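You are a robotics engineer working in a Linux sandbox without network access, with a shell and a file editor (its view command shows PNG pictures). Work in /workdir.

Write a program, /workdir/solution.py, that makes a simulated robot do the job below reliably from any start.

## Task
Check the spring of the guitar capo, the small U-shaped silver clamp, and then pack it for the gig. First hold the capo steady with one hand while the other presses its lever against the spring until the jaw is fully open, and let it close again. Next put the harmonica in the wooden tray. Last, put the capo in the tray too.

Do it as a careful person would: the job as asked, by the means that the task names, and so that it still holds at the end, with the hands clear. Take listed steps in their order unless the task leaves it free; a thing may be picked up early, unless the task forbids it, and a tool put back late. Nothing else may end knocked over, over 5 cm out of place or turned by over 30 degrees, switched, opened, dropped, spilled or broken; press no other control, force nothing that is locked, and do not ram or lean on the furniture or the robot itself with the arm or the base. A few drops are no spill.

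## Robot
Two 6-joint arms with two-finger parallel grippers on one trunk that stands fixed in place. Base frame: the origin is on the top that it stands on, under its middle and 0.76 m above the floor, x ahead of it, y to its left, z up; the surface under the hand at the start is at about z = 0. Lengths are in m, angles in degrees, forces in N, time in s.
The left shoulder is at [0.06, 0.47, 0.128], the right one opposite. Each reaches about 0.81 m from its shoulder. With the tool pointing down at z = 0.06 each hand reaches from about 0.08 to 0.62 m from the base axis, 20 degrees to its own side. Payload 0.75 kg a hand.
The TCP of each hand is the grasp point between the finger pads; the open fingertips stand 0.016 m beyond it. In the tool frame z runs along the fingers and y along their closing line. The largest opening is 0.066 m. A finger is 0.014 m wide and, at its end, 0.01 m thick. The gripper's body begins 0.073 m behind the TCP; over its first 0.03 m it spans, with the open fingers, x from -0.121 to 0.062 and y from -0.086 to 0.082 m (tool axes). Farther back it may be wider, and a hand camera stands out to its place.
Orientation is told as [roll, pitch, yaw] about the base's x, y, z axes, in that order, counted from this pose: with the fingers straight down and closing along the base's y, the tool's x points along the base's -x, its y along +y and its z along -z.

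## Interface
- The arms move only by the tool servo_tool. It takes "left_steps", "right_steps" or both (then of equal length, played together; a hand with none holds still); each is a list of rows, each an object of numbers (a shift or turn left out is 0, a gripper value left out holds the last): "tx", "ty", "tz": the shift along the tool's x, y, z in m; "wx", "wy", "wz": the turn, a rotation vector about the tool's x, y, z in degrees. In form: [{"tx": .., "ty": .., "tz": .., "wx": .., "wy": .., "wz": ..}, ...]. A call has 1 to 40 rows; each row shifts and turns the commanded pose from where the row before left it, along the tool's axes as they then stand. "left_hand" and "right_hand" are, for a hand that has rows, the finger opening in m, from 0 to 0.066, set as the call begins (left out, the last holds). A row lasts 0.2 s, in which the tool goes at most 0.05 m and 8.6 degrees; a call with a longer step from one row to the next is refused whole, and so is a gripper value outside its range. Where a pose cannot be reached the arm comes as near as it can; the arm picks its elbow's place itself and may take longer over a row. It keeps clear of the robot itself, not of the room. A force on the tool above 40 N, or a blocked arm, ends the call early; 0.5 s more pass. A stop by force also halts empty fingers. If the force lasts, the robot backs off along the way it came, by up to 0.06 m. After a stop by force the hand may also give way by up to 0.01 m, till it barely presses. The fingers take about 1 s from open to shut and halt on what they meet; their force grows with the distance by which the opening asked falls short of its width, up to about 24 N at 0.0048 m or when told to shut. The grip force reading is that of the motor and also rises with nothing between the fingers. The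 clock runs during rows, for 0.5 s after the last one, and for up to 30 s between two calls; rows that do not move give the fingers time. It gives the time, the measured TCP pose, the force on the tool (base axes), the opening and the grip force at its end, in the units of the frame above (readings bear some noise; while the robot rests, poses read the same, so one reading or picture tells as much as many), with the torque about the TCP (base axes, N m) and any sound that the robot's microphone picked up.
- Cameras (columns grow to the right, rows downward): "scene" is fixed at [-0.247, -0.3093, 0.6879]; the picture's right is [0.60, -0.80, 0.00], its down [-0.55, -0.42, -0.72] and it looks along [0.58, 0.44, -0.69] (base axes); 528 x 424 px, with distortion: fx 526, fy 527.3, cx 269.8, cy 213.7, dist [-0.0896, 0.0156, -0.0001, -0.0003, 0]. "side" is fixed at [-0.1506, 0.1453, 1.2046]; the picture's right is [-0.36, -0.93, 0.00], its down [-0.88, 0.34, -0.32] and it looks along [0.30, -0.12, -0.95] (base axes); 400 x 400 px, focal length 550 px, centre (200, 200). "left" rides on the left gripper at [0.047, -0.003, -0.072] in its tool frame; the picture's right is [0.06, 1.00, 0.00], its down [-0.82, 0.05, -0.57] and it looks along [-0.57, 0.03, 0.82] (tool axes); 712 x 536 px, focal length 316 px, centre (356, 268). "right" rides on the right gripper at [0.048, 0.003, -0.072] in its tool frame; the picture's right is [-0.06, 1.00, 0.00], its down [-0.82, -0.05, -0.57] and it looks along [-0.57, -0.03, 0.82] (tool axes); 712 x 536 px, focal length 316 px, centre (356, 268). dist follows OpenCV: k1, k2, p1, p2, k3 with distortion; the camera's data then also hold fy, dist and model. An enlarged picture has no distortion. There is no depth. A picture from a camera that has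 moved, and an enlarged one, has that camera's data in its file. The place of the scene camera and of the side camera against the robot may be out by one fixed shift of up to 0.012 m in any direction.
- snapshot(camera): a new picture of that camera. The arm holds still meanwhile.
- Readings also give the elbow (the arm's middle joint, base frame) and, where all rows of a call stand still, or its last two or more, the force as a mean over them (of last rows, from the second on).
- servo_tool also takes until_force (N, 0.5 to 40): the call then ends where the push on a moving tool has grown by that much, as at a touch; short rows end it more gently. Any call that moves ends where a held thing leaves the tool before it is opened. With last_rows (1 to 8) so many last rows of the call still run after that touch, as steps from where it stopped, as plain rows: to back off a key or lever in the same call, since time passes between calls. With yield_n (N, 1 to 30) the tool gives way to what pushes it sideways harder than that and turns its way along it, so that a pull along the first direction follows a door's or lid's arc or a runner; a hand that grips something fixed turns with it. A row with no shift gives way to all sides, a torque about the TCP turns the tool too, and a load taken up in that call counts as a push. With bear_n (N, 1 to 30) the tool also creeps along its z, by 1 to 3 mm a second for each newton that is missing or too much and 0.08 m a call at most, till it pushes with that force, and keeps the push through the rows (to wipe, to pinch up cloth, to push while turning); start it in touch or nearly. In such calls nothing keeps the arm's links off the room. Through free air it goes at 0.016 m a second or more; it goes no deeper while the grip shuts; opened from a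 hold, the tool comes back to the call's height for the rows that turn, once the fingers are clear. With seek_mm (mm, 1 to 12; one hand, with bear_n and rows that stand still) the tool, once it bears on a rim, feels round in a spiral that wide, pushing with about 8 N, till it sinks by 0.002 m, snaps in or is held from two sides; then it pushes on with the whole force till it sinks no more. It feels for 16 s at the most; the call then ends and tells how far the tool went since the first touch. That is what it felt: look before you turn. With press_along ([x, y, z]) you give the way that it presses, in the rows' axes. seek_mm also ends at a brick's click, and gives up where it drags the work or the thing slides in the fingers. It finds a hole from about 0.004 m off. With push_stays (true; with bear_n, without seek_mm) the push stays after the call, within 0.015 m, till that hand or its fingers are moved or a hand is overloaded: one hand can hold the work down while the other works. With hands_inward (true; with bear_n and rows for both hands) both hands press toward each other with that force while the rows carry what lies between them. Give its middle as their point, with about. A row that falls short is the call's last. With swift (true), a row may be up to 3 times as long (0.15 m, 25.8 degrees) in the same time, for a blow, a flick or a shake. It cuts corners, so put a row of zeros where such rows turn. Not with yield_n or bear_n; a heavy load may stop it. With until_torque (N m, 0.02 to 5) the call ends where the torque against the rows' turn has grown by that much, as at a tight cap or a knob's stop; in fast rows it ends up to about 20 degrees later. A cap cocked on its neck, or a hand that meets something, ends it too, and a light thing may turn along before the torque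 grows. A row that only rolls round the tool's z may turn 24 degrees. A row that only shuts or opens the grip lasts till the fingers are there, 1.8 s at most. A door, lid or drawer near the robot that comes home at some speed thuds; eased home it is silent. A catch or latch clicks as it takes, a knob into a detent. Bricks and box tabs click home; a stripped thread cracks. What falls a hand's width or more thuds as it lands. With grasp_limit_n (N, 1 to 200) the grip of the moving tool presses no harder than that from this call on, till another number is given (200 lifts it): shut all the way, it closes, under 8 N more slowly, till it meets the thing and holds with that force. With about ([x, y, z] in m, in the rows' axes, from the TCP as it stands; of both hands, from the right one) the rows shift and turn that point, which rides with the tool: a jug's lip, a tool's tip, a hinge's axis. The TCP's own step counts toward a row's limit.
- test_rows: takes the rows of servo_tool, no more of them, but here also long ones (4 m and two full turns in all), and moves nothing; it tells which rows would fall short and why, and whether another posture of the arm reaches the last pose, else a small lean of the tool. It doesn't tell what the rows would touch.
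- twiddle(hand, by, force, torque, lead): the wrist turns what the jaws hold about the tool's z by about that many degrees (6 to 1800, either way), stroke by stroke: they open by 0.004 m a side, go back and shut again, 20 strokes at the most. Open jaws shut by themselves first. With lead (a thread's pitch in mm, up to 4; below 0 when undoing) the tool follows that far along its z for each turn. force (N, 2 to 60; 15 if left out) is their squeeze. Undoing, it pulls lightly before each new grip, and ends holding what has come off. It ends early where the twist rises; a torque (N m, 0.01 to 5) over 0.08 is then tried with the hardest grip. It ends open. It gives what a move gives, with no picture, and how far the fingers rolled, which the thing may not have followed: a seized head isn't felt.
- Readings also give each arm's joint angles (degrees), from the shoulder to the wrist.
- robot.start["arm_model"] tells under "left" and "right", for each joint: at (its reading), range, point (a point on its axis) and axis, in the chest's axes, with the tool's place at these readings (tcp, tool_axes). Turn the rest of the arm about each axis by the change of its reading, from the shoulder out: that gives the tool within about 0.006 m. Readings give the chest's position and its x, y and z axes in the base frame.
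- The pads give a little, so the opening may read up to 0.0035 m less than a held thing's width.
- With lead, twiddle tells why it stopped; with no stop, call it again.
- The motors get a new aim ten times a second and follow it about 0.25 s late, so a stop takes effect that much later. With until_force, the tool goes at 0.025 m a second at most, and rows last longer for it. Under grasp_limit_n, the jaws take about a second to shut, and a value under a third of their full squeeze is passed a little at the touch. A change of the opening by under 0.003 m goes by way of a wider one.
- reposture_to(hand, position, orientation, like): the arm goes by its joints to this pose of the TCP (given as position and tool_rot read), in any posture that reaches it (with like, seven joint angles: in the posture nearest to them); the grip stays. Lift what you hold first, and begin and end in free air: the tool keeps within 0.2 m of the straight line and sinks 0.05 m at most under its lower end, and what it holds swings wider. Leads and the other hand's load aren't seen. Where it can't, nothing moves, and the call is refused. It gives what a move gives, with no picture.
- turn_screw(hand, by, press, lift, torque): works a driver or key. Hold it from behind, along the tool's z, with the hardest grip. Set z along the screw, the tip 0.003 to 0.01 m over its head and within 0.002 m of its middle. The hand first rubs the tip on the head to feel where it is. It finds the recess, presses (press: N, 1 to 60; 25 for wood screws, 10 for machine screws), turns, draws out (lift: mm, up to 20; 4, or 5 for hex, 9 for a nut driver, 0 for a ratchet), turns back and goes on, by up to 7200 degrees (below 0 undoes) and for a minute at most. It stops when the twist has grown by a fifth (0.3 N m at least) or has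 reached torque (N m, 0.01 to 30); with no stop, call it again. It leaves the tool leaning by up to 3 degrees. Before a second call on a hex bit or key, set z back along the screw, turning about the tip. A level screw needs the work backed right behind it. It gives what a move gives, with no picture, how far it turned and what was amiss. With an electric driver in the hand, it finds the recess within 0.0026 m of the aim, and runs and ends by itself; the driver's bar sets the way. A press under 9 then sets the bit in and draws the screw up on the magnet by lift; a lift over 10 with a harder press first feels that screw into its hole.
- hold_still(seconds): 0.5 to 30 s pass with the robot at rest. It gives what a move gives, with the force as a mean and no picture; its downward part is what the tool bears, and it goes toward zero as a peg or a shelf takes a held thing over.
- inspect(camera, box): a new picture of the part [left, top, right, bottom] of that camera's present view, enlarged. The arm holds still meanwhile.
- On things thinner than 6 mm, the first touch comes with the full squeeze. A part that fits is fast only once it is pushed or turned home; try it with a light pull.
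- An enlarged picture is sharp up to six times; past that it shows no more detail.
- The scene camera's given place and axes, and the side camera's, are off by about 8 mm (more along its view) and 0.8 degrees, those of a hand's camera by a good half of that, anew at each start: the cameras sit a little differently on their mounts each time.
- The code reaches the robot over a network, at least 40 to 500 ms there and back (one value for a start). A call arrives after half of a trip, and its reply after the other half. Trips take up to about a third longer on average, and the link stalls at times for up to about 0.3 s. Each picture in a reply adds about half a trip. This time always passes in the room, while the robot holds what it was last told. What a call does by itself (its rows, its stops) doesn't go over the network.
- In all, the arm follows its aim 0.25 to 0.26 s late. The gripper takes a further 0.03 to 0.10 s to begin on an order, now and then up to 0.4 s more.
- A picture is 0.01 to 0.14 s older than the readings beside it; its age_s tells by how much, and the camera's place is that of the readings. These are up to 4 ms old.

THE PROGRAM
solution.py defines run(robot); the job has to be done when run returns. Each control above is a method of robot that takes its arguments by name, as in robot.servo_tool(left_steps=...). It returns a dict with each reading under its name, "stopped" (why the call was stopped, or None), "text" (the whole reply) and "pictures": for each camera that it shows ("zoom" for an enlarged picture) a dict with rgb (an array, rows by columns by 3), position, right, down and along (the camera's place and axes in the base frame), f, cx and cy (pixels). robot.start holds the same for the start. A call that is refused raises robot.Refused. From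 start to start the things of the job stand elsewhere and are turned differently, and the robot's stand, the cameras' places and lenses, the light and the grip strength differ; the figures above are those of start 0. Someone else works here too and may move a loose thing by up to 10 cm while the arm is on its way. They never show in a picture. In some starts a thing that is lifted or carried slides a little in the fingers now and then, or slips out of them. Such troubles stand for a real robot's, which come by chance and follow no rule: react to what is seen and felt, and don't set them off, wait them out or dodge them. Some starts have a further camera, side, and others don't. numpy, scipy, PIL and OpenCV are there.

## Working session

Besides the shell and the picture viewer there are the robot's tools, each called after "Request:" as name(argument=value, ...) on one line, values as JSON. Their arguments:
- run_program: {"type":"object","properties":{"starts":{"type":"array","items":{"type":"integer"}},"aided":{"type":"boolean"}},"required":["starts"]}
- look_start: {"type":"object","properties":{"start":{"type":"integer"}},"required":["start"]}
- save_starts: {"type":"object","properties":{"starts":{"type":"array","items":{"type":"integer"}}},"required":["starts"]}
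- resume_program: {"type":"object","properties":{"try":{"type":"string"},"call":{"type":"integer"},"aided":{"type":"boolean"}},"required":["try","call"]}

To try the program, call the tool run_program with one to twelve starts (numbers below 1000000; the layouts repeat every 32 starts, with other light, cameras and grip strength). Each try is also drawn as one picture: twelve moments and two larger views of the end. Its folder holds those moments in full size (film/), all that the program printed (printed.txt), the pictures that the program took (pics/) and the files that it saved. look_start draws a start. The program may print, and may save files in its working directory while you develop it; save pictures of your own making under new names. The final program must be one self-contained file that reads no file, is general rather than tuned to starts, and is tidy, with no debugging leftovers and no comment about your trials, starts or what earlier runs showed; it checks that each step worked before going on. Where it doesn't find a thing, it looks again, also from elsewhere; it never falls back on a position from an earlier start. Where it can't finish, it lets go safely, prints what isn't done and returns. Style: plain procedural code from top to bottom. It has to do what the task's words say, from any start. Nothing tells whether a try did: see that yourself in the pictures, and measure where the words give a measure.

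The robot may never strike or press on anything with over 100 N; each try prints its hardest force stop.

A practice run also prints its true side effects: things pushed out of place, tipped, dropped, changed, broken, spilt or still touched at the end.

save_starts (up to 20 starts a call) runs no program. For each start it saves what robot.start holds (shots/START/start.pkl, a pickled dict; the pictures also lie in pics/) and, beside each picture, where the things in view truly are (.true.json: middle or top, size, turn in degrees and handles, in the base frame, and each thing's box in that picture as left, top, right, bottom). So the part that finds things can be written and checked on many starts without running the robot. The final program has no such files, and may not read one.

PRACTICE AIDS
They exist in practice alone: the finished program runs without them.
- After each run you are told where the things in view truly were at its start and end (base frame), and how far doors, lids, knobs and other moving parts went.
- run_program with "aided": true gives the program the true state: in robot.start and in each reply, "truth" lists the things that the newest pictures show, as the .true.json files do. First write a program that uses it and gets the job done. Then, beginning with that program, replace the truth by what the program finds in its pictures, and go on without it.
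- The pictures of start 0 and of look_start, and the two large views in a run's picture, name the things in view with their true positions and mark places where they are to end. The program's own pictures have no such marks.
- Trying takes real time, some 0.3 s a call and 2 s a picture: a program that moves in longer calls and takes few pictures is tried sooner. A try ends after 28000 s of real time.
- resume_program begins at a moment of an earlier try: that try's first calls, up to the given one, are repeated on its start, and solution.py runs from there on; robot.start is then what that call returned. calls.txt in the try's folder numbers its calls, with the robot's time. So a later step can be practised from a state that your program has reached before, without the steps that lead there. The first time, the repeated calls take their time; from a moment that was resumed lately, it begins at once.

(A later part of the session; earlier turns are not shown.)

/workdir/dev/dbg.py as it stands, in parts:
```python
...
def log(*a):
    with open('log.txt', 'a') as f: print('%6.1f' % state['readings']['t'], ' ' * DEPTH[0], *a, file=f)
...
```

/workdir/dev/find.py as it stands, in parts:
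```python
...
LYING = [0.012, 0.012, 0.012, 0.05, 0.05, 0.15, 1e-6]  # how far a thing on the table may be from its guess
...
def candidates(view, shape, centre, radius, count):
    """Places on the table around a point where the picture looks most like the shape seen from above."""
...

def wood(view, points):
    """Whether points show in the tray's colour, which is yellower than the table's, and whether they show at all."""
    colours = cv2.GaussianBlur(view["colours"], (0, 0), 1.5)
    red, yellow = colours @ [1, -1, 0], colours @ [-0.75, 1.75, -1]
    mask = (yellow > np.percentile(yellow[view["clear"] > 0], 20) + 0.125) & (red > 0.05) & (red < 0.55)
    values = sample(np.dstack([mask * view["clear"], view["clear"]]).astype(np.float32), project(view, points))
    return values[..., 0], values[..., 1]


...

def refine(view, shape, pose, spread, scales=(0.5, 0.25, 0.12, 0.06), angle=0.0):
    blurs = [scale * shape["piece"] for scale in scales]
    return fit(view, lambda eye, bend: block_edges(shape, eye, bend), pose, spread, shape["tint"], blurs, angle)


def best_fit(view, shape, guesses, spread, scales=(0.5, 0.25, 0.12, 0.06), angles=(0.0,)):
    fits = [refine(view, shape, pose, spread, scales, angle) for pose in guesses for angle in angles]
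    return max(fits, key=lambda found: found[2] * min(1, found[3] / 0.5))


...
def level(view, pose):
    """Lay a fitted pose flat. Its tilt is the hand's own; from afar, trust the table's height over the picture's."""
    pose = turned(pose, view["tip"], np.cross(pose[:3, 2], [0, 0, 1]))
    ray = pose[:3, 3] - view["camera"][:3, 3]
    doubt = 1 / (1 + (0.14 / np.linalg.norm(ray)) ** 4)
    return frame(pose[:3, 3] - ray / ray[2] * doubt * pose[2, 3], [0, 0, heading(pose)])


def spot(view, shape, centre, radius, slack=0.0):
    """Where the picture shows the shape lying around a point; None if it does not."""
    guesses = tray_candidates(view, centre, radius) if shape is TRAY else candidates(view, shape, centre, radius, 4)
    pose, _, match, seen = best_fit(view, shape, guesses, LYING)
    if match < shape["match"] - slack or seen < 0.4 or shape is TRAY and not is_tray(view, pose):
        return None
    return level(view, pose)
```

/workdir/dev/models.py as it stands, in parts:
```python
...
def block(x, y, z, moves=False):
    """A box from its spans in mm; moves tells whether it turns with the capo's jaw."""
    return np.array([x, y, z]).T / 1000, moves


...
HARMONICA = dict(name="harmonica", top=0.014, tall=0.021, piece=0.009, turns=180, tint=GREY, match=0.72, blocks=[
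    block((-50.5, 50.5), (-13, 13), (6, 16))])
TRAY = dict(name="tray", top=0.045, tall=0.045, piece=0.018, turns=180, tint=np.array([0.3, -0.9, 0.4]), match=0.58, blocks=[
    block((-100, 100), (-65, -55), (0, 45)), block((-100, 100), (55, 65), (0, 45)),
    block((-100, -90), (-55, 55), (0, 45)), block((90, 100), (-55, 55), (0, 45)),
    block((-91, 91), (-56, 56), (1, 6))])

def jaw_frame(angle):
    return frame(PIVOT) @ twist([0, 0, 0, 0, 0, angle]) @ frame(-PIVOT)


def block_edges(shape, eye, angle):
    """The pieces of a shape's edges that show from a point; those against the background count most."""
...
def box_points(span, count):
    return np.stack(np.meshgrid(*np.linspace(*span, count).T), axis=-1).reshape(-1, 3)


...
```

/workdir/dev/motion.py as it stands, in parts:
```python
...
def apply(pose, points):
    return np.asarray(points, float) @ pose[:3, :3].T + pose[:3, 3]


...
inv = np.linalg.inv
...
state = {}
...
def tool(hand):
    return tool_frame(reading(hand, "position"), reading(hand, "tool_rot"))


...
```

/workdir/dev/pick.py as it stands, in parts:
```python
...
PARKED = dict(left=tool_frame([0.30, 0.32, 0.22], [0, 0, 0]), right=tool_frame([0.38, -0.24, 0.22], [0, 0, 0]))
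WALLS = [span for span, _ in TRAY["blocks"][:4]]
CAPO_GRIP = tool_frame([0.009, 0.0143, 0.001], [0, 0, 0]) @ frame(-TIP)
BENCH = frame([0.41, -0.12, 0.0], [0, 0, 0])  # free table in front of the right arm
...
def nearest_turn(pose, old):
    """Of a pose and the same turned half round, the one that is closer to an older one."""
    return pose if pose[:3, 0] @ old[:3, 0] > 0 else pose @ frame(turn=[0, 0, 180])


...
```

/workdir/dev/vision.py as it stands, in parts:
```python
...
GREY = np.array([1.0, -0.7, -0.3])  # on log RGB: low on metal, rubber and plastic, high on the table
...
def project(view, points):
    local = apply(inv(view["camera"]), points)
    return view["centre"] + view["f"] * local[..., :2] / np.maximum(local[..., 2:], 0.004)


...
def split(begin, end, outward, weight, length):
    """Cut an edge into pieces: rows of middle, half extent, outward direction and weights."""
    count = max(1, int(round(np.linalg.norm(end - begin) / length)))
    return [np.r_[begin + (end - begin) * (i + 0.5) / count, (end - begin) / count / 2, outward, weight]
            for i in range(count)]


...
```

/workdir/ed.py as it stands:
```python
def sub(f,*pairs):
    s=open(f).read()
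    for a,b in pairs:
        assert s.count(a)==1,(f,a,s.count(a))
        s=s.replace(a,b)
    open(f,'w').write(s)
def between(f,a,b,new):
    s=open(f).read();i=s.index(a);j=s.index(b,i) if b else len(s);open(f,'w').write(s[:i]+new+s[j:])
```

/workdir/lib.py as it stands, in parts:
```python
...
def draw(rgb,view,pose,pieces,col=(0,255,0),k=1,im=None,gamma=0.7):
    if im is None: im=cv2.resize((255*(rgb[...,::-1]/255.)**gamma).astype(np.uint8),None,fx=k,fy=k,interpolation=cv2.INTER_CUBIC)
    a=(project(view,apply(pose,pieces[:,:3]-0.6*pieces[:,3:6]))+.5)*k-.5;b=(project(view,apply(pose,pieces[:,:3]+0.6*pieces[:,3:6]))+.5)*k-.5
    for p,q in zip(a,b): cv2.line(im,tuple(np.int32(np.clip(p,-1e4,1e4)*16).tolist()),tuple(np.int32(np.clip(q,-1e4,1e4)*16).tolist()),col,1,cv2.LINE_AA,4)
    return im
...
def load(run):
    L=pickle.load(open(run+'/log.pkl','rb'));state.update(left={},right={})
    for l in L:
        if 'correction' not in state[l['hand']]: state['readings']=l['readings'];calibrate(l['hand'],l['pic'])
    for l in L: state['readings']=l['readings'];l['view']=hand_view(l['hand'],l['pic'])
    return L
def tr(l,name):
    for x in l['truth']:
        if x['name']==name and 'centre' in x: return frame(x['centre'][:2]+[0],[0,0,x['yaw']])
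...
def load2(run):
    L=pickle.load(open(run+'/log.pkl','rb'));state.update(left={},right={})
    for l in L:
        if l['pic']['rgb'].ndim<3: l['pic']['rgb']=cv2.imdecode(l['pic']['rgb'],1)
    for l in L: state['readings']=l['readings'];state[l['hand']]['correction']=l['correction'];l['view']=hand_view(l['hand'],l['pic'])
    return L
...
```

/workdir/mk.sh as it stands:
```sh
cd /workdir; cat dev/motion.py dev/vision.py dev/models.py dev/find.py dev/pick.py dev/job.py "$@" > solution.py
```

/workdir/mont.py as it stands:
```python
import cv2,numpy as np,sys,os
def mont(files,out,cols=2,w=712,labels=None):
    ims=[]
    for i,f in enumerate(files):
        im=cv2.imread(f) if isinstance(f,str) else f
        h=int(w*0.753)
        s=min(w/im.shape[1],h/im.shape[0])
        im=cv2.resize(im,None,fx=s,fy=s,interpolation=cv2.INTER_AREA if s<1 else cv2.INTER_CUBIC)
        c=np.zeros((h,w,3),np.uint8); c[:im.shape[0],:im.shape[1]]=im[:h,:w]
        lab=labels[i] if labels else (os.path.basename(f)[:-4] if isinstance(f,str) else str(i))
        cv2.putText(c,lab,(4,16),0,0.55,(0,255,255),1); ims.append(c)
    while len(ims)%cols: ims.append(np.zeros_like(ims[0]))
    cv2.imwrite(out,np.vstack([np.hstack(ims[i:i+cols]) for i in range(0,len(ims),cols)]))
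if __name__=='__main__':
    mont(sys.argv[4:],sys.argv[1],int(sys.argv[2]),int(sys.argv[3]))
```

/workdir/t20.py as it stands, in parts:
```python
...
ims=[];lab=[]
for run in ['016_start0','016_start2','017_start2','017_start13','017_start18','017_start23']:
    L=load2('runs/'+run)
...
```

View /workdir/pics/a.png

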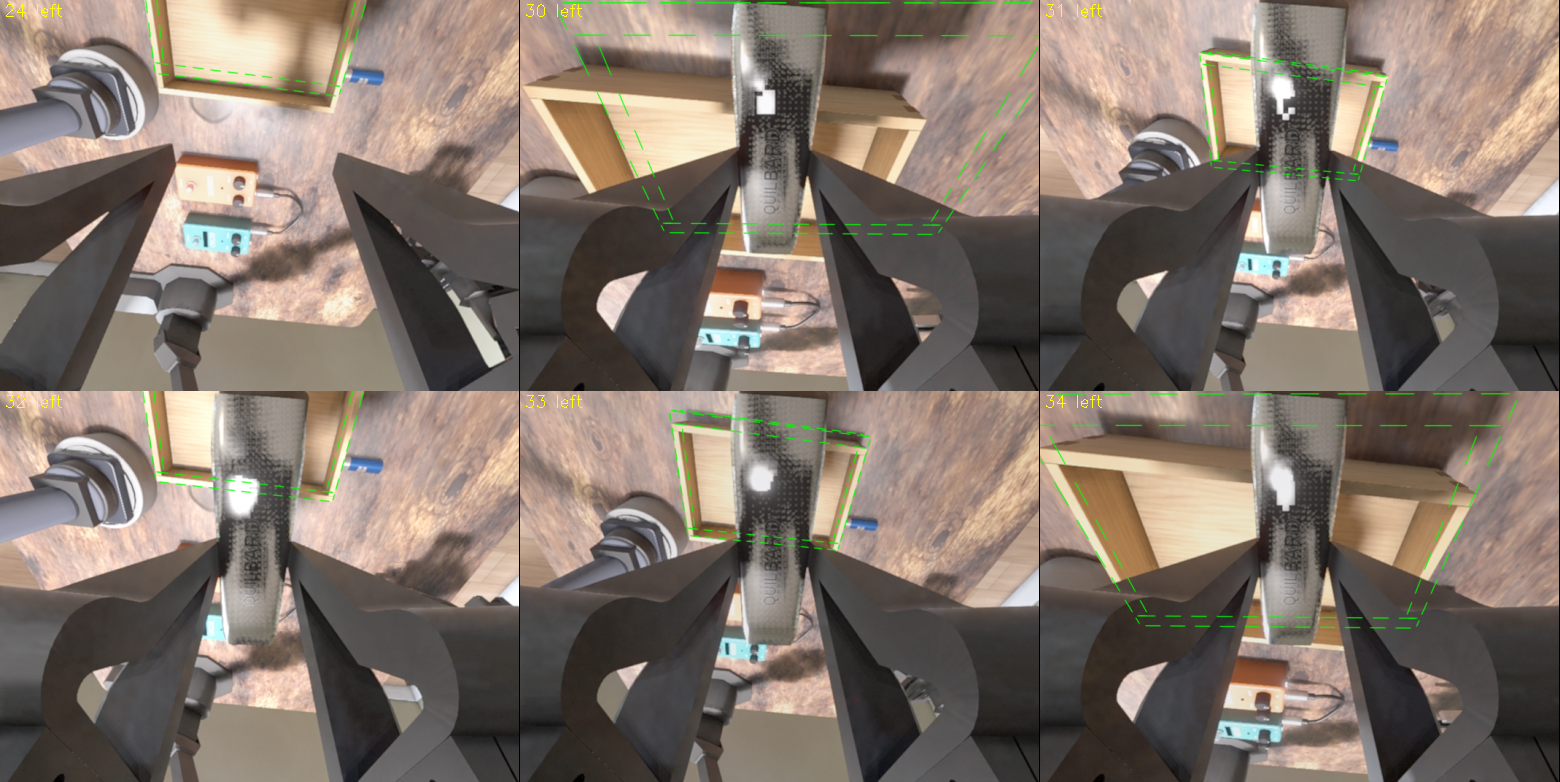

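View /workdir/pics/m.png

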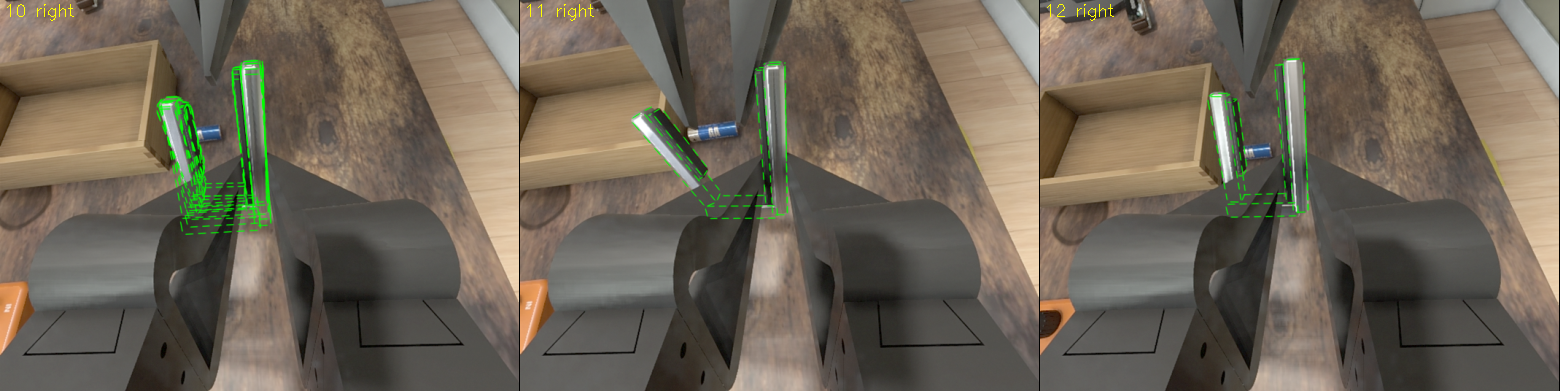

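```bash
cd /workdir
cat > t22.py <<'E'
exec(open('lib.py').read())
D=[]
for run in sorted(glob.glob('runs/01[5-9]_*')+glob.glob('runs/0[2-9]?_*')):
    if not os.path.exists(run+'/log.pkl'): continue
    L=load2(run)
    for i,l in enumerate(L):
        f=[f for f in l['fits'] if f[0]['name']=='tray']
        if not f: continue
        state['readings']=l['readings'];v=l['view']
        if l.get('thing'):
            for span,_ in l['thing']['blocks']:
                c=box_points(span+[[-0.003],[0.003]],2)
                cv2.fillConvexPoly(v['clear'],cv2.convexHull(project(v,apply(tool(l['hand'])@l['held'],c)).astype(np.int32)),0)
        D.append(dict(tag=run[5:]+' %d'%i,view=v,rgb=l['pic']['rgb'],old=f[0][3],guess=f[0][1],truth=tr(l,'wooden tray'),hand=l['hand']))
pickle.dump(D,open('tray.pkl','wb'));print(len(D))
ims=[]
for d in D[::3][:12]:
    v=d['view'];c=cv2.GaussianBlur(v['colours'],(0,0),1.5);red,yellow=c@[1,-1,0],c@[-0.75,1.75,-1]
    base=np.percentile(yellow[v['clear']>0],20)
    m=np.clip((yellow-base)/0.25,0,1)*255
    im=np.dstack([m,m,m]).astype(np.uint8);im[(red<.05)|(red>.55)]//=2;im[v['clear']==0]=(90,0,0)
    ims.append(np.vstack([d['rgb'][...,::-1][:330],im[:330]]))
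mont(ims,'pics/m.png',6,265,[d['tag'] for d in D[::3][:12]])
E
python t22.py
```

```text
74
```

View /workdir/pics/m.png

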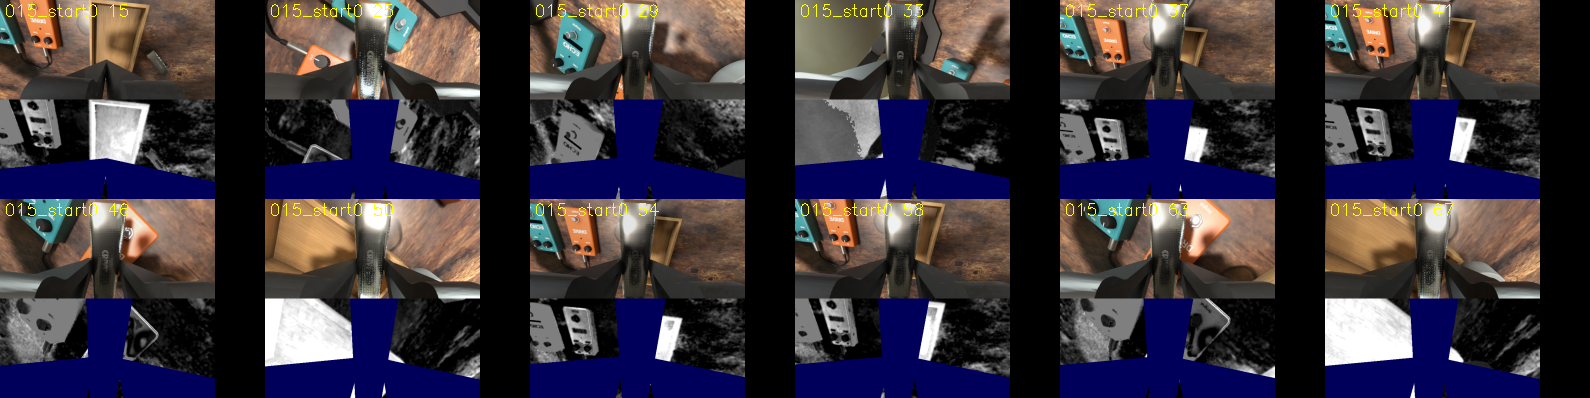

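```bash
cd /workdir && sed -i "s/runs\/01\[5-9\]_\*/runs\/01[6-9]_*/; s/D\[::3\]\[:12\]/D[::2][:12]/g; s/,6,265,/,4,390,/; s/np.vstack(\[d\['rgb'\]\[...,::-1\]\[:330\],im\[:330\]\])/np.vstack([d['rgb'][...,::-1][:290],im[:290]])/" t22.py && python t22.py
```

```text
36
```

View /workdir/pics/m.png

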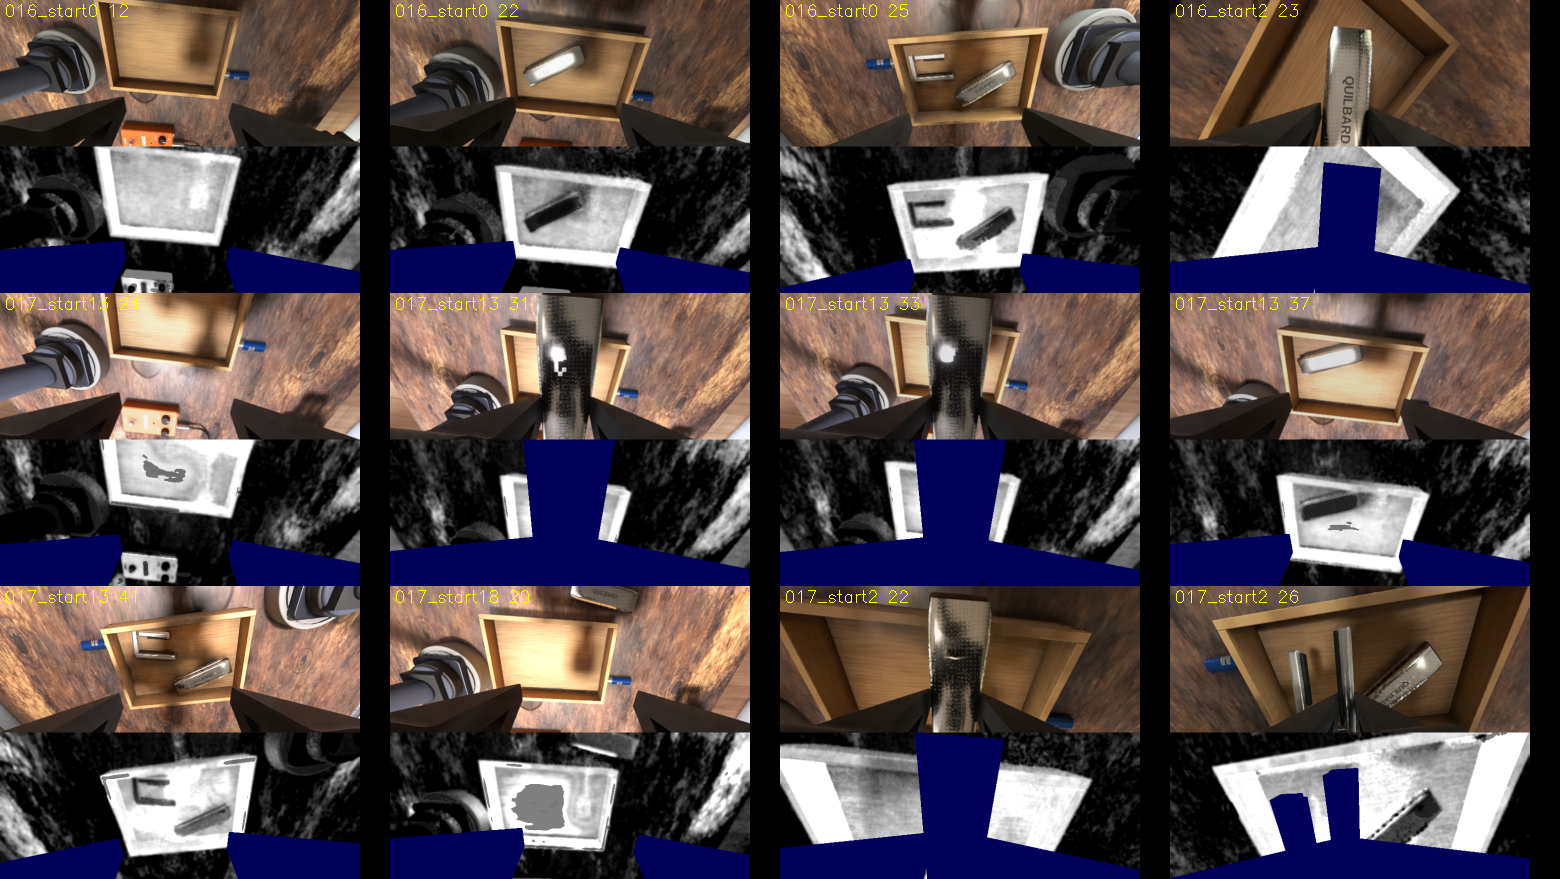

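```bash
cd /workdir && cat > t23.py <<'E'
exec(open('lib.py').read())
D=pickle.load(open('tray.pkl','rb'))
OUT=dict(TRAY,tint=np.array([1.,-1,0]),blocks=[block((-100,100),(-65,65),(0,45))])
def woodv(view):
    c=cv2.GaussianBlur(view['colours'],(0,0),1.0);red,yellow=c@[1,-1,0],c@[-0.75,1.75,-1]
    m=np.clip((yellow-np.percentile(yellow[view['clear']>0],20)-0.06)/0.1,0,1)*(red>0)*(red<.6)
    return dict(view,colours=(m[...,None]*[-.08,.08,0]).astype(np.float32))
ims=[];lab=[]
for d in D:
    v=d['view'];w=woodv(v);t0=time.time()
    a=best_fit(w,OUT,d['guess'],[0.02,0.02,0.008,.04,.04,.1,1e-6],(0.6,0.3,0.12))
    b=best_fit(v,TRAY,[a[0]],[0.003,0.003,0.005,.03,.03,.02,1e-6],(0.1,0.05))
    f=lambda p:'%6.1f %6.1f %5.1f |%5.1f %5.1f %6.1f'%(*(p[:3,3]*1e3),*Rotation.from_matrix(nearest_turn(p,np.eye(4))[:3,:3]).as_euler('xyz',degrees=True))
    print(d['tag'][2:].ljust(13),d['hand'][0],f(a[0]),'%.2f %.2f'%a[2:],'  ',f(b[0]),'%.2f %.2f'%b[2:],' old %.2f d %.0f'%(d['old'][2],1e3*np.linalg.norm((d['old'][0]-b[0])[:2,3])), '' if d['truth'] is None else np.round(d['truth'][:2,3]*1e3))
    im=draw(d['rgb'],v,b[0],block_edges(TRAY,apply(inv(b[0]),v['camera'][:3,3]),0));ims.append(im[:330]);lab.append(d['tag'][2:]+' %.2f'%b[2])
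o=np.argsort([float(x.split()[-1]) for x in lab])[:12]
mont([ims[i] for i in o],'pics/m.png',3,520,[lab[i] for i in o])
E
python t23.py
```

```text
6_start0 12   l  180.7   55.4  -2.5 |  1.4  -0.6   -1.3 0.99 0.83     180.5   55.5  -4.0 |  2.8  -0.5   -1.5 0.83 0.90  old 0.87 d 0 [170.  30.]
6_start0 21   l  178.4   44.9  -2.8 |  0.6  -0.9   -1.9 1.00 0.28     178.3   45.0  -4.0 |  1.9  -1.2   -2.2 0.84 0.29  old 0.85 d 0 [170.  30.]
6_start0 22   l  180.6   52.9  -3.9 |  1.9  -0.6   -1.6 0.90 0.80     180.3   53.0  -5.0 |  3.4  -0.2   -2.0 0.80 0.79  old 0.84 d 1 [170.  30.]
6_start0 24   r  180.2   29.2  -1.3 | -0.0  -0.1   -0.0 1.00 0.19     180.2   29.0  -2.2 | -0.0  -0.4    0.1 0.77 0.18  old 0.78 d 0 [170.  30.]
6_start0 25   r  174.7   27.3  -0.3 | -0.3  -0.3    0.2 0.91 0.83     174.8   27.3  -1.9 | -0.2  -0.8    0.1 0.83 0.85  old 0.85 d 0 [170.  30.]
6_start2 12   l  238.6   83.1   2.7 | -0.1  -0.3   -0.7 0.78 0.61     238.2   83.6   2.4 | -0.1  -0.2   -0.5 0.65 0.58  old 0.71 d 19 [220.  80.]
6_start2 23   l  224.7   84.5  -3.6 |  0.9  -1.0   -1.4 1.00 0.31     223.7   84.6  -4.8 |  1.9  -1.8   -1.9 0.80 0.32  old 0.82 d 0 [220.  80.]
6_start2 24   l  235.2   89.3  -0.6 |  0.3  -1.7    0.2 0.89 0.83     234.3   89.3  -0.9 |  1.3  -2.1   -0.1 0.75 0.81  old 0.76 d 0 [218.  85.]
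7_start13 24  l  193.4   96.4  -0.7 |  0.4  -0.2   -3.2 1.00 0.56     193.5   96.6  -1.6 |  0.9  -0.2   -3.2 0.73 0.55  old 0.71 d 18 [170.  80.]
7_start13 30  l  177.6   91.2  -4.9 |  1.1  -0.2   -5.4 0.84 0.31     177.4   91.7  -6.0 |  2.4  -0.4   -5.4 0.68 0.29  old 0.65 d 58 [170.  80.]
7_start13 31  l  189.0   97.5  -2.1 |  0.7  -0.1   -3.1 0.93 0.41     188.7   95.5  -3.3 | -0.2  -0.5   -3.2 0.83 0.40  old 0.87 d 2 [170.  80.]
7_start13 32  l  193.1   96.7  -0.6 |  0.3  -0.2   -3.3 1.00 0.33     193.1   96.8  -1.9 |  0.9  -0.5   -3.2 0.82 0.32  old 0.84 d 0 [170.  80.]
7_start13 33  l  189.6   98.6  -2.4 |  1.0  -0.1   -2.9 0.95 0.46     189.3   96.9  -3.2 |  0.3  -0.4   -3.0 0.87 0.44  old 0.66 d 12 [170.  80.]
7_start13 34  l  179.1   90.5  -3.4 |  0.8  -0.2   -5.3 0.83 0.24     179.3   90.3  -4.6 |  1.8  -0.3   -5.0 0.68 0.32  old 0.69 d 26 [170.  80.]
7_start13 37  l  188.8  103.7  -3.7 |  2.0  -1.8   -2.8 0.89 0.80     189.0  104.3  -3.7 |  2.7  -2.7   -2.8 0.78 0.83  old 0.81 d 0 [171.  88.]
7_start13 38  r  172.3   91.4  -3.2 |  1.0  -0.3    2.7 1.00 0.33     172.1   92.4  -3.7 |  1.1  -0.6    2.6 0.87 0.32  old 0.69 d 13 [171.  88.]
7_start13 41  r  175.2   95.0  -0.7 |  0.7  -0.6    2.4 0.91 0.89     175.5   94.5  -1.9 |  0.5  -1.2    2.4 0.74 0.90  old 0.76 d 0 [171.  88.]
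7_start13 42  r  174.7   92.8  -2.6 |  0.7  -0.5    2.4 0.90 0.70     174.6   92.4  -3.7 |  0.7  -1.5    2.1 0.78 0.74  old 0.82 d 0 [171.  88.]
7_start18 20  l  163.6   16.7   4.8 | -0.7  -0.4    0.2 0.87 0.86     163.2   15.7   3.6 | -2.1  -0.6    0.2 0.86 0.87  old 0.87 d 0 [170.  30.]
7_start2 13   l  238.3   83.3   2.2 | -0.1  -0.5   -0.6 1.00 0.61     237.7   83.6   2.1 | -0.2  -0.6   -0.5 0.83 0.58  old 0.89 d 4 [220.  80.]
7_start2 22   l  229.3   80.3  -2.4 |  0.4  -0.2   -1.5 0.85 0.27     228.7   80.7  -3.2 |  1.4  -0.2   -1.7 0.74 0.31  old 0.71 d 13 [220.  80.]
7_start2 25   l  236.6   85.0  -1.8 |  0.5  -1.9   -0.5 0.90 0.80     235.6   85.2  -2.0 |  1.3  -2.4   -0.6 0.78 0.80  old 0.82 d 1 [220.  80.]
7_start2 26   r  226.2   78.0  -5.6 |  0.1   0.1    2.1 1.00 0.36     225.9   76.9  -6.4 | -0.7   0.5    2.7 0.88 0.40  old 0.71 d 2 [220.  80.]
7_start2 29   r  227.1   76.0  -5.3 | -0.6  -1.2    2.5 0.92 0.92     226.8   75.8  -6.7 | -1.2  -1.6    2.6 0.76 0.92  old 0.78 d 0 [220.  80.]
7_start2 30   r  227.7   73.7  -6.0 | -0.5  -1.6    2.4 0.90 0.73     226.2   73.2  -6.4 |  2.4  -1.4    2.6 0.85 0.77  old 0.86 d 0 [220.  80.]
7_start23 21  l  224.1   28.9   0.8 | -0.8  -0.7   -2.2 1.00 0.89     223.9   28.6   0.1 | -0.5  -0.8   -2.5 0.81 0.87  old 0.82 d 0 [220.  30.]
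7_start23 27  l  222.2   30.1  -0.7 | -0.0   0.2   -3.0 0.87 0.27     222.2   29.9  -0.7 | -0.4   0.2   -3.0 0.76 0.29  old 0.71 d 14 [220.  30.]
7_start23 30  l  223.0   29.9  -0.3 | -0.2  -0.6   -2.5 0.90 0.78     222.5   30.1  -0.5 | -0.1  -0.3   -3.0 0.79 0.80  old 0.80 d 0 [220.  30.]
7_start23 31  r  220.7   42.9  -3.0 |  1.6  -0.2   -2.4 0.88 0.34     220.6   43.6  -3.0 |  2.2  -0.2   -2.2 0.75 0.35  old 0.69 d 35 [220.  30.]
7_start23 32  r  224.6   48.9   1.7 |  0.7   0.1   -2.6 0.88 0.40     223.8   53.2  -1.8 |  0.4   0.2   -2.7 0.75 0.38  old 0.75 d 0 [220.  30.]
7_start23 33  r  223.9   48.5   0.3 |  0.4  -0.0   -2.1 0.91 0.23     224.3   51.9   1.4 |  0.2   0.4   -2.3 0.74 0.23  old 0.75 d 0 [220.  30.]
7_start23 34  r  216.3   48.2   0.4 |  0.2  -0.4   -2.8 1.00 0.36     216.5   48.5  -1.0 |  0.6  -0.8   -2.8 0.85 0.40  old 0.86 d 0 [220.  30.]
7_start23 35  r  230.0   45.5   1.0 |  0.1  -0.1   -2.4 0.80 0.11     228.9   46.3   2.2 |  0.6  -0.4   -2.4 0.69 0.11  old 0.69 d 13 [220.  30.]
7_start23 36  r  227.7   51.6  -0.1 |  0.9  -0.0   -2.4 0.83 0.38     228.0   51.4  -0.2 |  2.2   0.1   -2.7 0.69 0.42  old 0.71 d 0 [220.  30.]
7_start23 37  r  220.4   43.0  -3.8 |  1.7  -0.1   -2.5 0.86 0.45     220.5   43.8  -3.5 |  2.8   0.1   -2.5 0.84 0.44  old 0.87 d 0 [220.  30.]
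7_start23 40  r  222.9   47.3  -1.3 |  1.3  -0.8   -2.8 0.90 0.78     222.7   47.5  -2.4 |  2.5  -1.4   -2.8 0.84 0.79  old 0.88 d 0 [220.  30.]
```

View /workdir/pics/m.png

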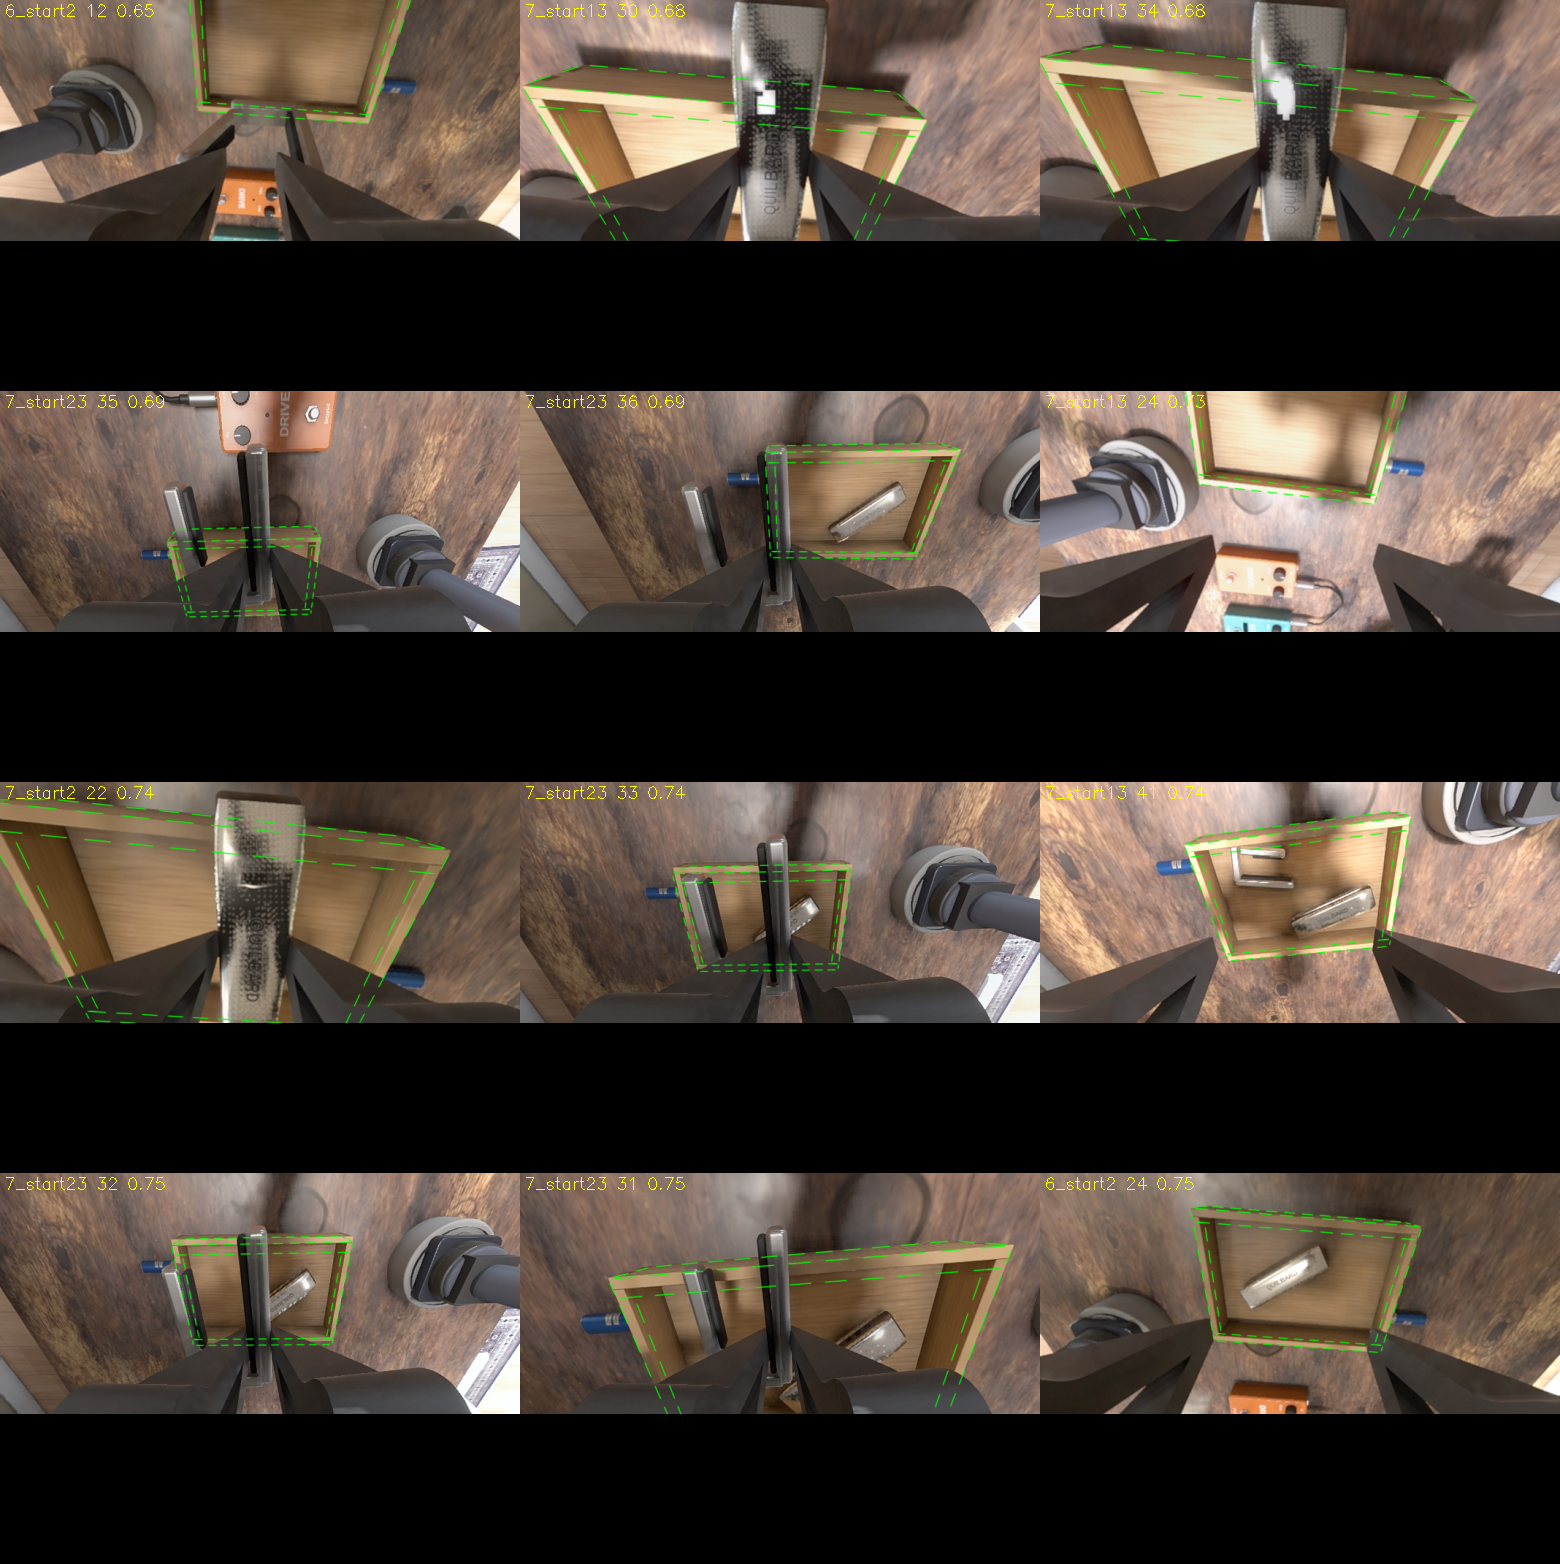

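```bash
cd /workdir && cat ed.py && python - <<'E'
exec(open('ed.py').read())
between('dev/models.py','TRAY = dict','\n\ndef jaw_frame','''TRAY = dict(name="tray", top=0.045, tall=0.045, piece=0.018, turns=180, tint=GREY, match=0.72, blocks=[
    block((-100, 100), (-65, 65), (0, 45))])
WALLS = [block(x, y, (0, 45))[0] for x, y in (((-100, 100), (-65, -58)), ((-100, 100), (58, 65)),
                                              ((-100, -93), (-65, 65)), ((93, 100), (-65, 65)))]
''')
between('dev/find.py','def wood(','def refine','''def wood(view):
    """The view reduced to two colours: the tray's, which is yellower than the table's, and all others."""
    colours = cv2.GaussianBlur(view["colours"], (0, 0), 1.0)
    red, yellow = colours @ [1, -1, 0], colours @ [-0.75, 1.75, -1]
    excess = yellow - np.percentile(yellow[view["clear"] > 0], 20)
    mask = np.clip((excess - 0.06) / 0.1, 0, 1) * (red > 0) * (red < 0.6)
    return dict(view, colours=(mask[..., None] * [-0.095, 0.095, 0]).astype(np.float32))


''')
between('dev/find.py','    guesses = tray_candidates','    return level(view, pose)','''    view = wood(view) if shape is TRAY else view
    pose, _, match, seen = best_fit(view, shape, candidates(view, shape, centre, radius, 4), LYING)
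    if match < shape["match"] - slack or seen < 0.35:
        return None
''')
sub('dev/pick.py',('WALLS = [span for span, _ in TRAY["blocks"][:4]]\n',''))
E
cat > t24.py <<'E'
exec(open('lib.py').read())
D=pickle.load(open('tray.pkl','rb'));out=[]
for d in D:
    v=wood(d['view']);c=d['old'][0][:2,3]+[.04,-.05]
    r=best_fit(v,TRAY,candidates(v,TRAY,c,0.22,4),LYING)
    out.append('%s %.2f/%.2f %.0f,%.0f'%(d['tag'][2:].replace('_start','s'),r[2],r[3],*(r[0][:2,3]*1e3)))
print(' | '.join(out));out=[]
for run in ['017_start13','017_start23','016_start0']:
    for l in load2('runs/'+run)[:8]:
        v=wood(l['view']);r=best_fit(v,TRAY,candidates(v,TRAY,(.45,-.15),0.15,4),LYING);out.append('%.2f/%.2f %.0f,%.0f'%(r[2],r[3],*(r[0][:2,3]*1e3)))
print(' | '.join(out))
E
python t24.py; cat > t25.py <<'E'
exec(open('lib.py').read())
ims=[]
for run,i,box in [('017_start18',23,(300,0,560,330)),('017_start18',24,(280,0,600,330)),('017_start23',12,(130,30,330,170)),('017_start2',26,(340,80,600,300)),('017_start13',38,(300,60,600,300)),('017_start23',37,(330,90,600,300))]:
    l=load2('runs/'+run)[i];im=(255*(l['pic']['rgb'][...,::-1]/255.)**.7).astype(np.uint8)[box[1]:box[3],box[0]:box[2]]
    ims.append(cv2.resize(im,None,fx=3,fy=3,interpolation=cv2.INTER_CUBIC))
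mont(ims,'pics/m.png',3,520,['']*6)
E
python t25.py
```

```text
def sub(f,*pairs):
    s=open(f).read()
    for a,b in pairs:
        assert s.count(a)==1,(f,a,s.count(a))
        s=s.replace(a,b)
    open(f,'w').write(s)
def between(f,a,b,new):
    s=open(f).read();i=s.index(a);j=s.index(b,i) if b else len(s);open(f,'w').write(s[:i]+new+s[j:])
6s0 12 0.99/0.83 181,56 | 6s0 21 0.99/0.28 178,45 | 6s0 22 0.90/0.80 181,53 | 6s0 24 1.00/0.22 189,29 | 6s0 25 0.91/0.83 175,27 | 6s2 12 0.78/0.61 239,83 | 6s2 23 1.00/0.31 224,85 | 6s2 24 0.88/0.83 235,89 | 7s13 24 1.00/0.56 193,97 | 7s13 30 0.84/0.31 177,92 | 7s13 31 0.93/0.41 189,98 | 7s13 32 1.00/0.33 193,97 | 7s13 33 0.95/0.46 190,99 | 7s13 34 0.83/0.28 178,91 | 7s13 37 0.88/0.80 189,104 | 7s13 38 1.00/0.33 172,92 | 7s13 41 0.90/0.89 175,95 | 7s13 42 0.89/0.70 175,93 | 7s18 20 0.88/0.86 164,17 | 7s2 13 1.00/0.61 238,83 | 7s2 22 0.82/0.27 229,81 | 7s2 25 0.89/0.80 237,85 | 7s2 26 1.00/0.33 226,77 | 7s2 29 0.91/0.92 227,76 | 7s2 30 0.90/0.73 228,73 | 7s23 21 0.99/0.89 224,28 | 7s23 27 0.88/0.27 222,30 | 7s23 30 0.90/0.78 223,30 | 7s23 31 0.88/0.34 221,43 | 7s23 32 0.88/0.40 225,49 | 7s23 33 0.91/0.23 224,48 | 7s23 34 1.00/0.36 217,49 | 7s23 35 0.84/0.14 230,44 | 7s23 36 0.85/0.41 219,55 | 7s23 37 0.86/0.45 220,43 | 7s23 40 0.90/0.78 223,47
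0.19/0.60 569,-267 | 0.13/0.56 294,-163 | 0.33/0.31 442,-221 | 0.04/0.31 459,-102 | 0.06/0.45 407,-102 | 0.15/0.50 505,-7 | 0.19/1.00 534,-267 | 0.31/1.00 504,-291 | 0.25/0.68 573,-47 | 0.28/0.76 334,31 | 0.33/0.59 338,26 | 0.24/0.80 627,-42 | 0.15/0.44 559,-22 | 0.11/0.36 425,19 | 0.17/0.22 452,-3 | 0.16/0.19 449,-4 | 0.20/0.70 546,-44 | 0.45/0.51 435,-246 | 0.13/0.43 519,-216 | 0.07/0.14 486,-142 | 0.16/0.10 491,-150 | 0.17/0.58 409,10 | 0.27/1.00 534,-258 | 0.34/1.00 529,-281
```

View /workdir/pics/m.png

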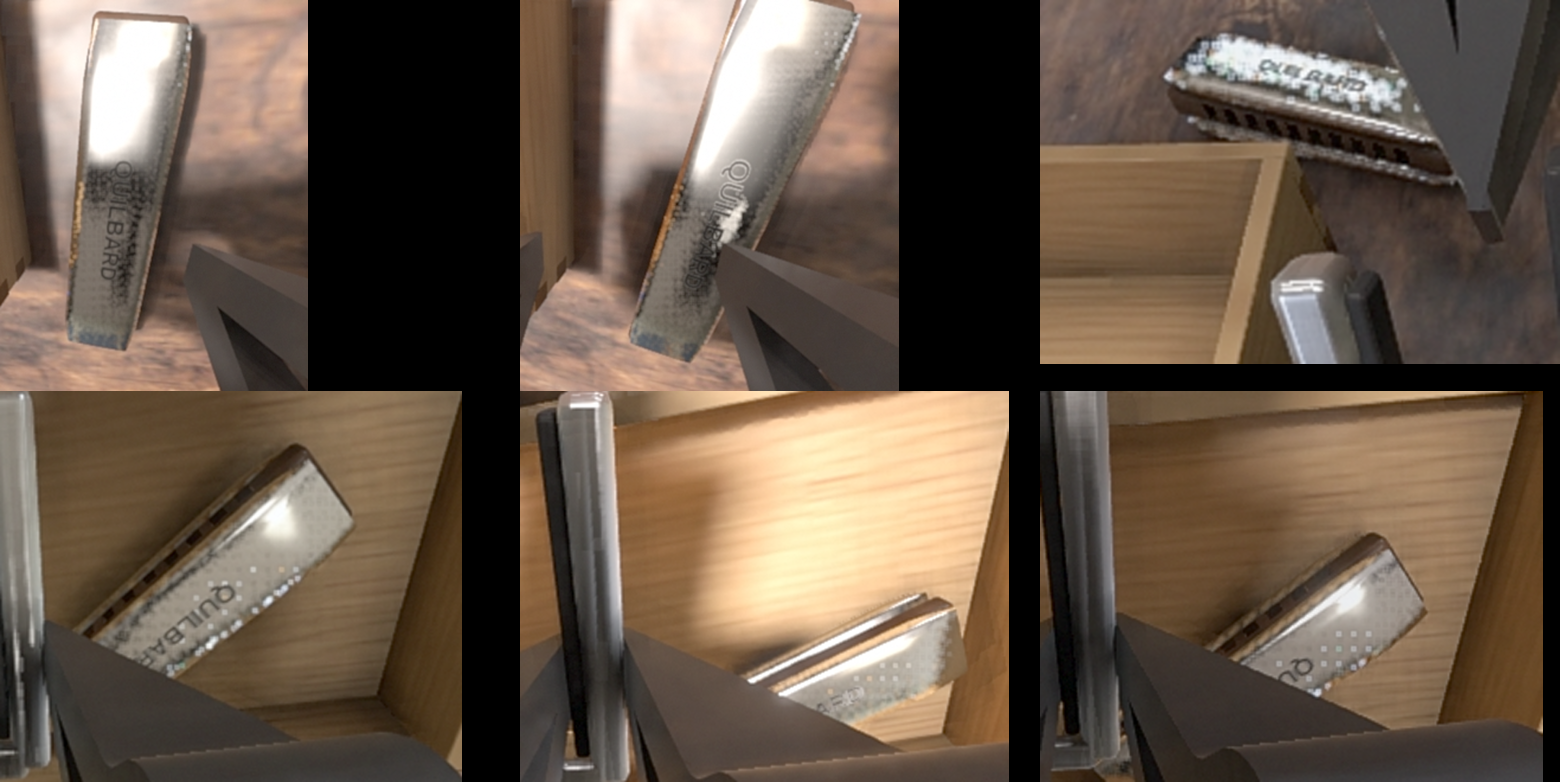

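```bash
cd /workdir && cat > t26.py <<'E'
exec(open('lib.py').read())
D=[]
for run in sorted(glob.glob('runs/01[6-9]_*')):
    L=load2(run);n=0
    for i,l in enumerate(L):
        f=[f for f in l['fits'] if f[0]['name']=='harmonica']
        if f and not l.get('thing') and f[0][3][2]>.8 and len(l['fits'])==1 and n<7: n+=1;D.append((run[5:],i,l['view'],f[0][3][0]))
dist=np.array([np.linalg.norm(v['camera'][:3,3]-p[:3,3]) for _,_,v,p in D]);print(len(D),np.round(dist,2))
G=[dist<.125,(dist>=.125)&(dist<.16),(dist>=.16)&(dist<.25),dist>=.25]
for l,w,z0,z1 in [(50.5,13,6,16),(49.5,12.3,15,18),(49,12,16,18),(49,11.5,16,18),(48,11.5,16,18),(48,12,16,18),(49,12,12,18),(50,12,16,18)]:
    S=dict(HARMONICA,blocks=[block((-l,l),(-w,w),(z0,z1))])
    R=[best_fit(v,S,[p],LYING) for _,_,v,p in D];z=np.array([r[0][2,3]*1e3 for r in R]);m=np.array([r[2] for r in R])
    print(l,w,z0,z1,'m %.3f min %.2f'%(m.mean(),m.min()),'z',*['%.1f±%.1f'%(z[g].mean(),z[g].std()) for g in G])
E
python t26.py
```

```text
28 [0.34 0.32 0.15 0.13 0.33 0.32 0.15 0.12 0.35 0.2  0.14 0.12 0.35 0.2  0.14 0.31 0.19 0.15 0.12 0.33 0.19 0.34 0.15 0.12 0.37 0.19 0.14 0.12]
50.5 13 6 16 m 0.919 min 0.82 z -1.1±3.6 -3.2±3.9 -5.1±2.8 -4.5±5.3
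49.5 12.3 15 18 m 0.911 min 0.69 z 2.2±3.1 2.0±3.2 1.0±4.2 1.5±6.7
49 12 16 18 m 0.920 min 0.69 z 4.4±3.0 4.4±3.3 3.8±4.6 3.6±8.4
49 11.5 16 18 m 0.906 min 0.65 z 8.1±3.0 7.8±4.4 8.9±7.2 5.2±9.4
48 11.5 16 18 m 0.911 min 0.68 z 7.9±3.2 8.2±4.1 9.6±5.9 9.2±9.4
48 12 16 18 m 0.917 min 0.69 z 4.4±3.1 4.4±3.4 5.3±3.7 7.2±8.5
49 12 12 18 m 0.920 min 0.76 z 4.2±3.4 3.9±4.1 3.7±4.6 3.3±7.3
50 12 16 18 m 0.923 min 0.68 z 4.4±3.1 3.9±3.8 3.4±6.1 -0.1±8.2
```

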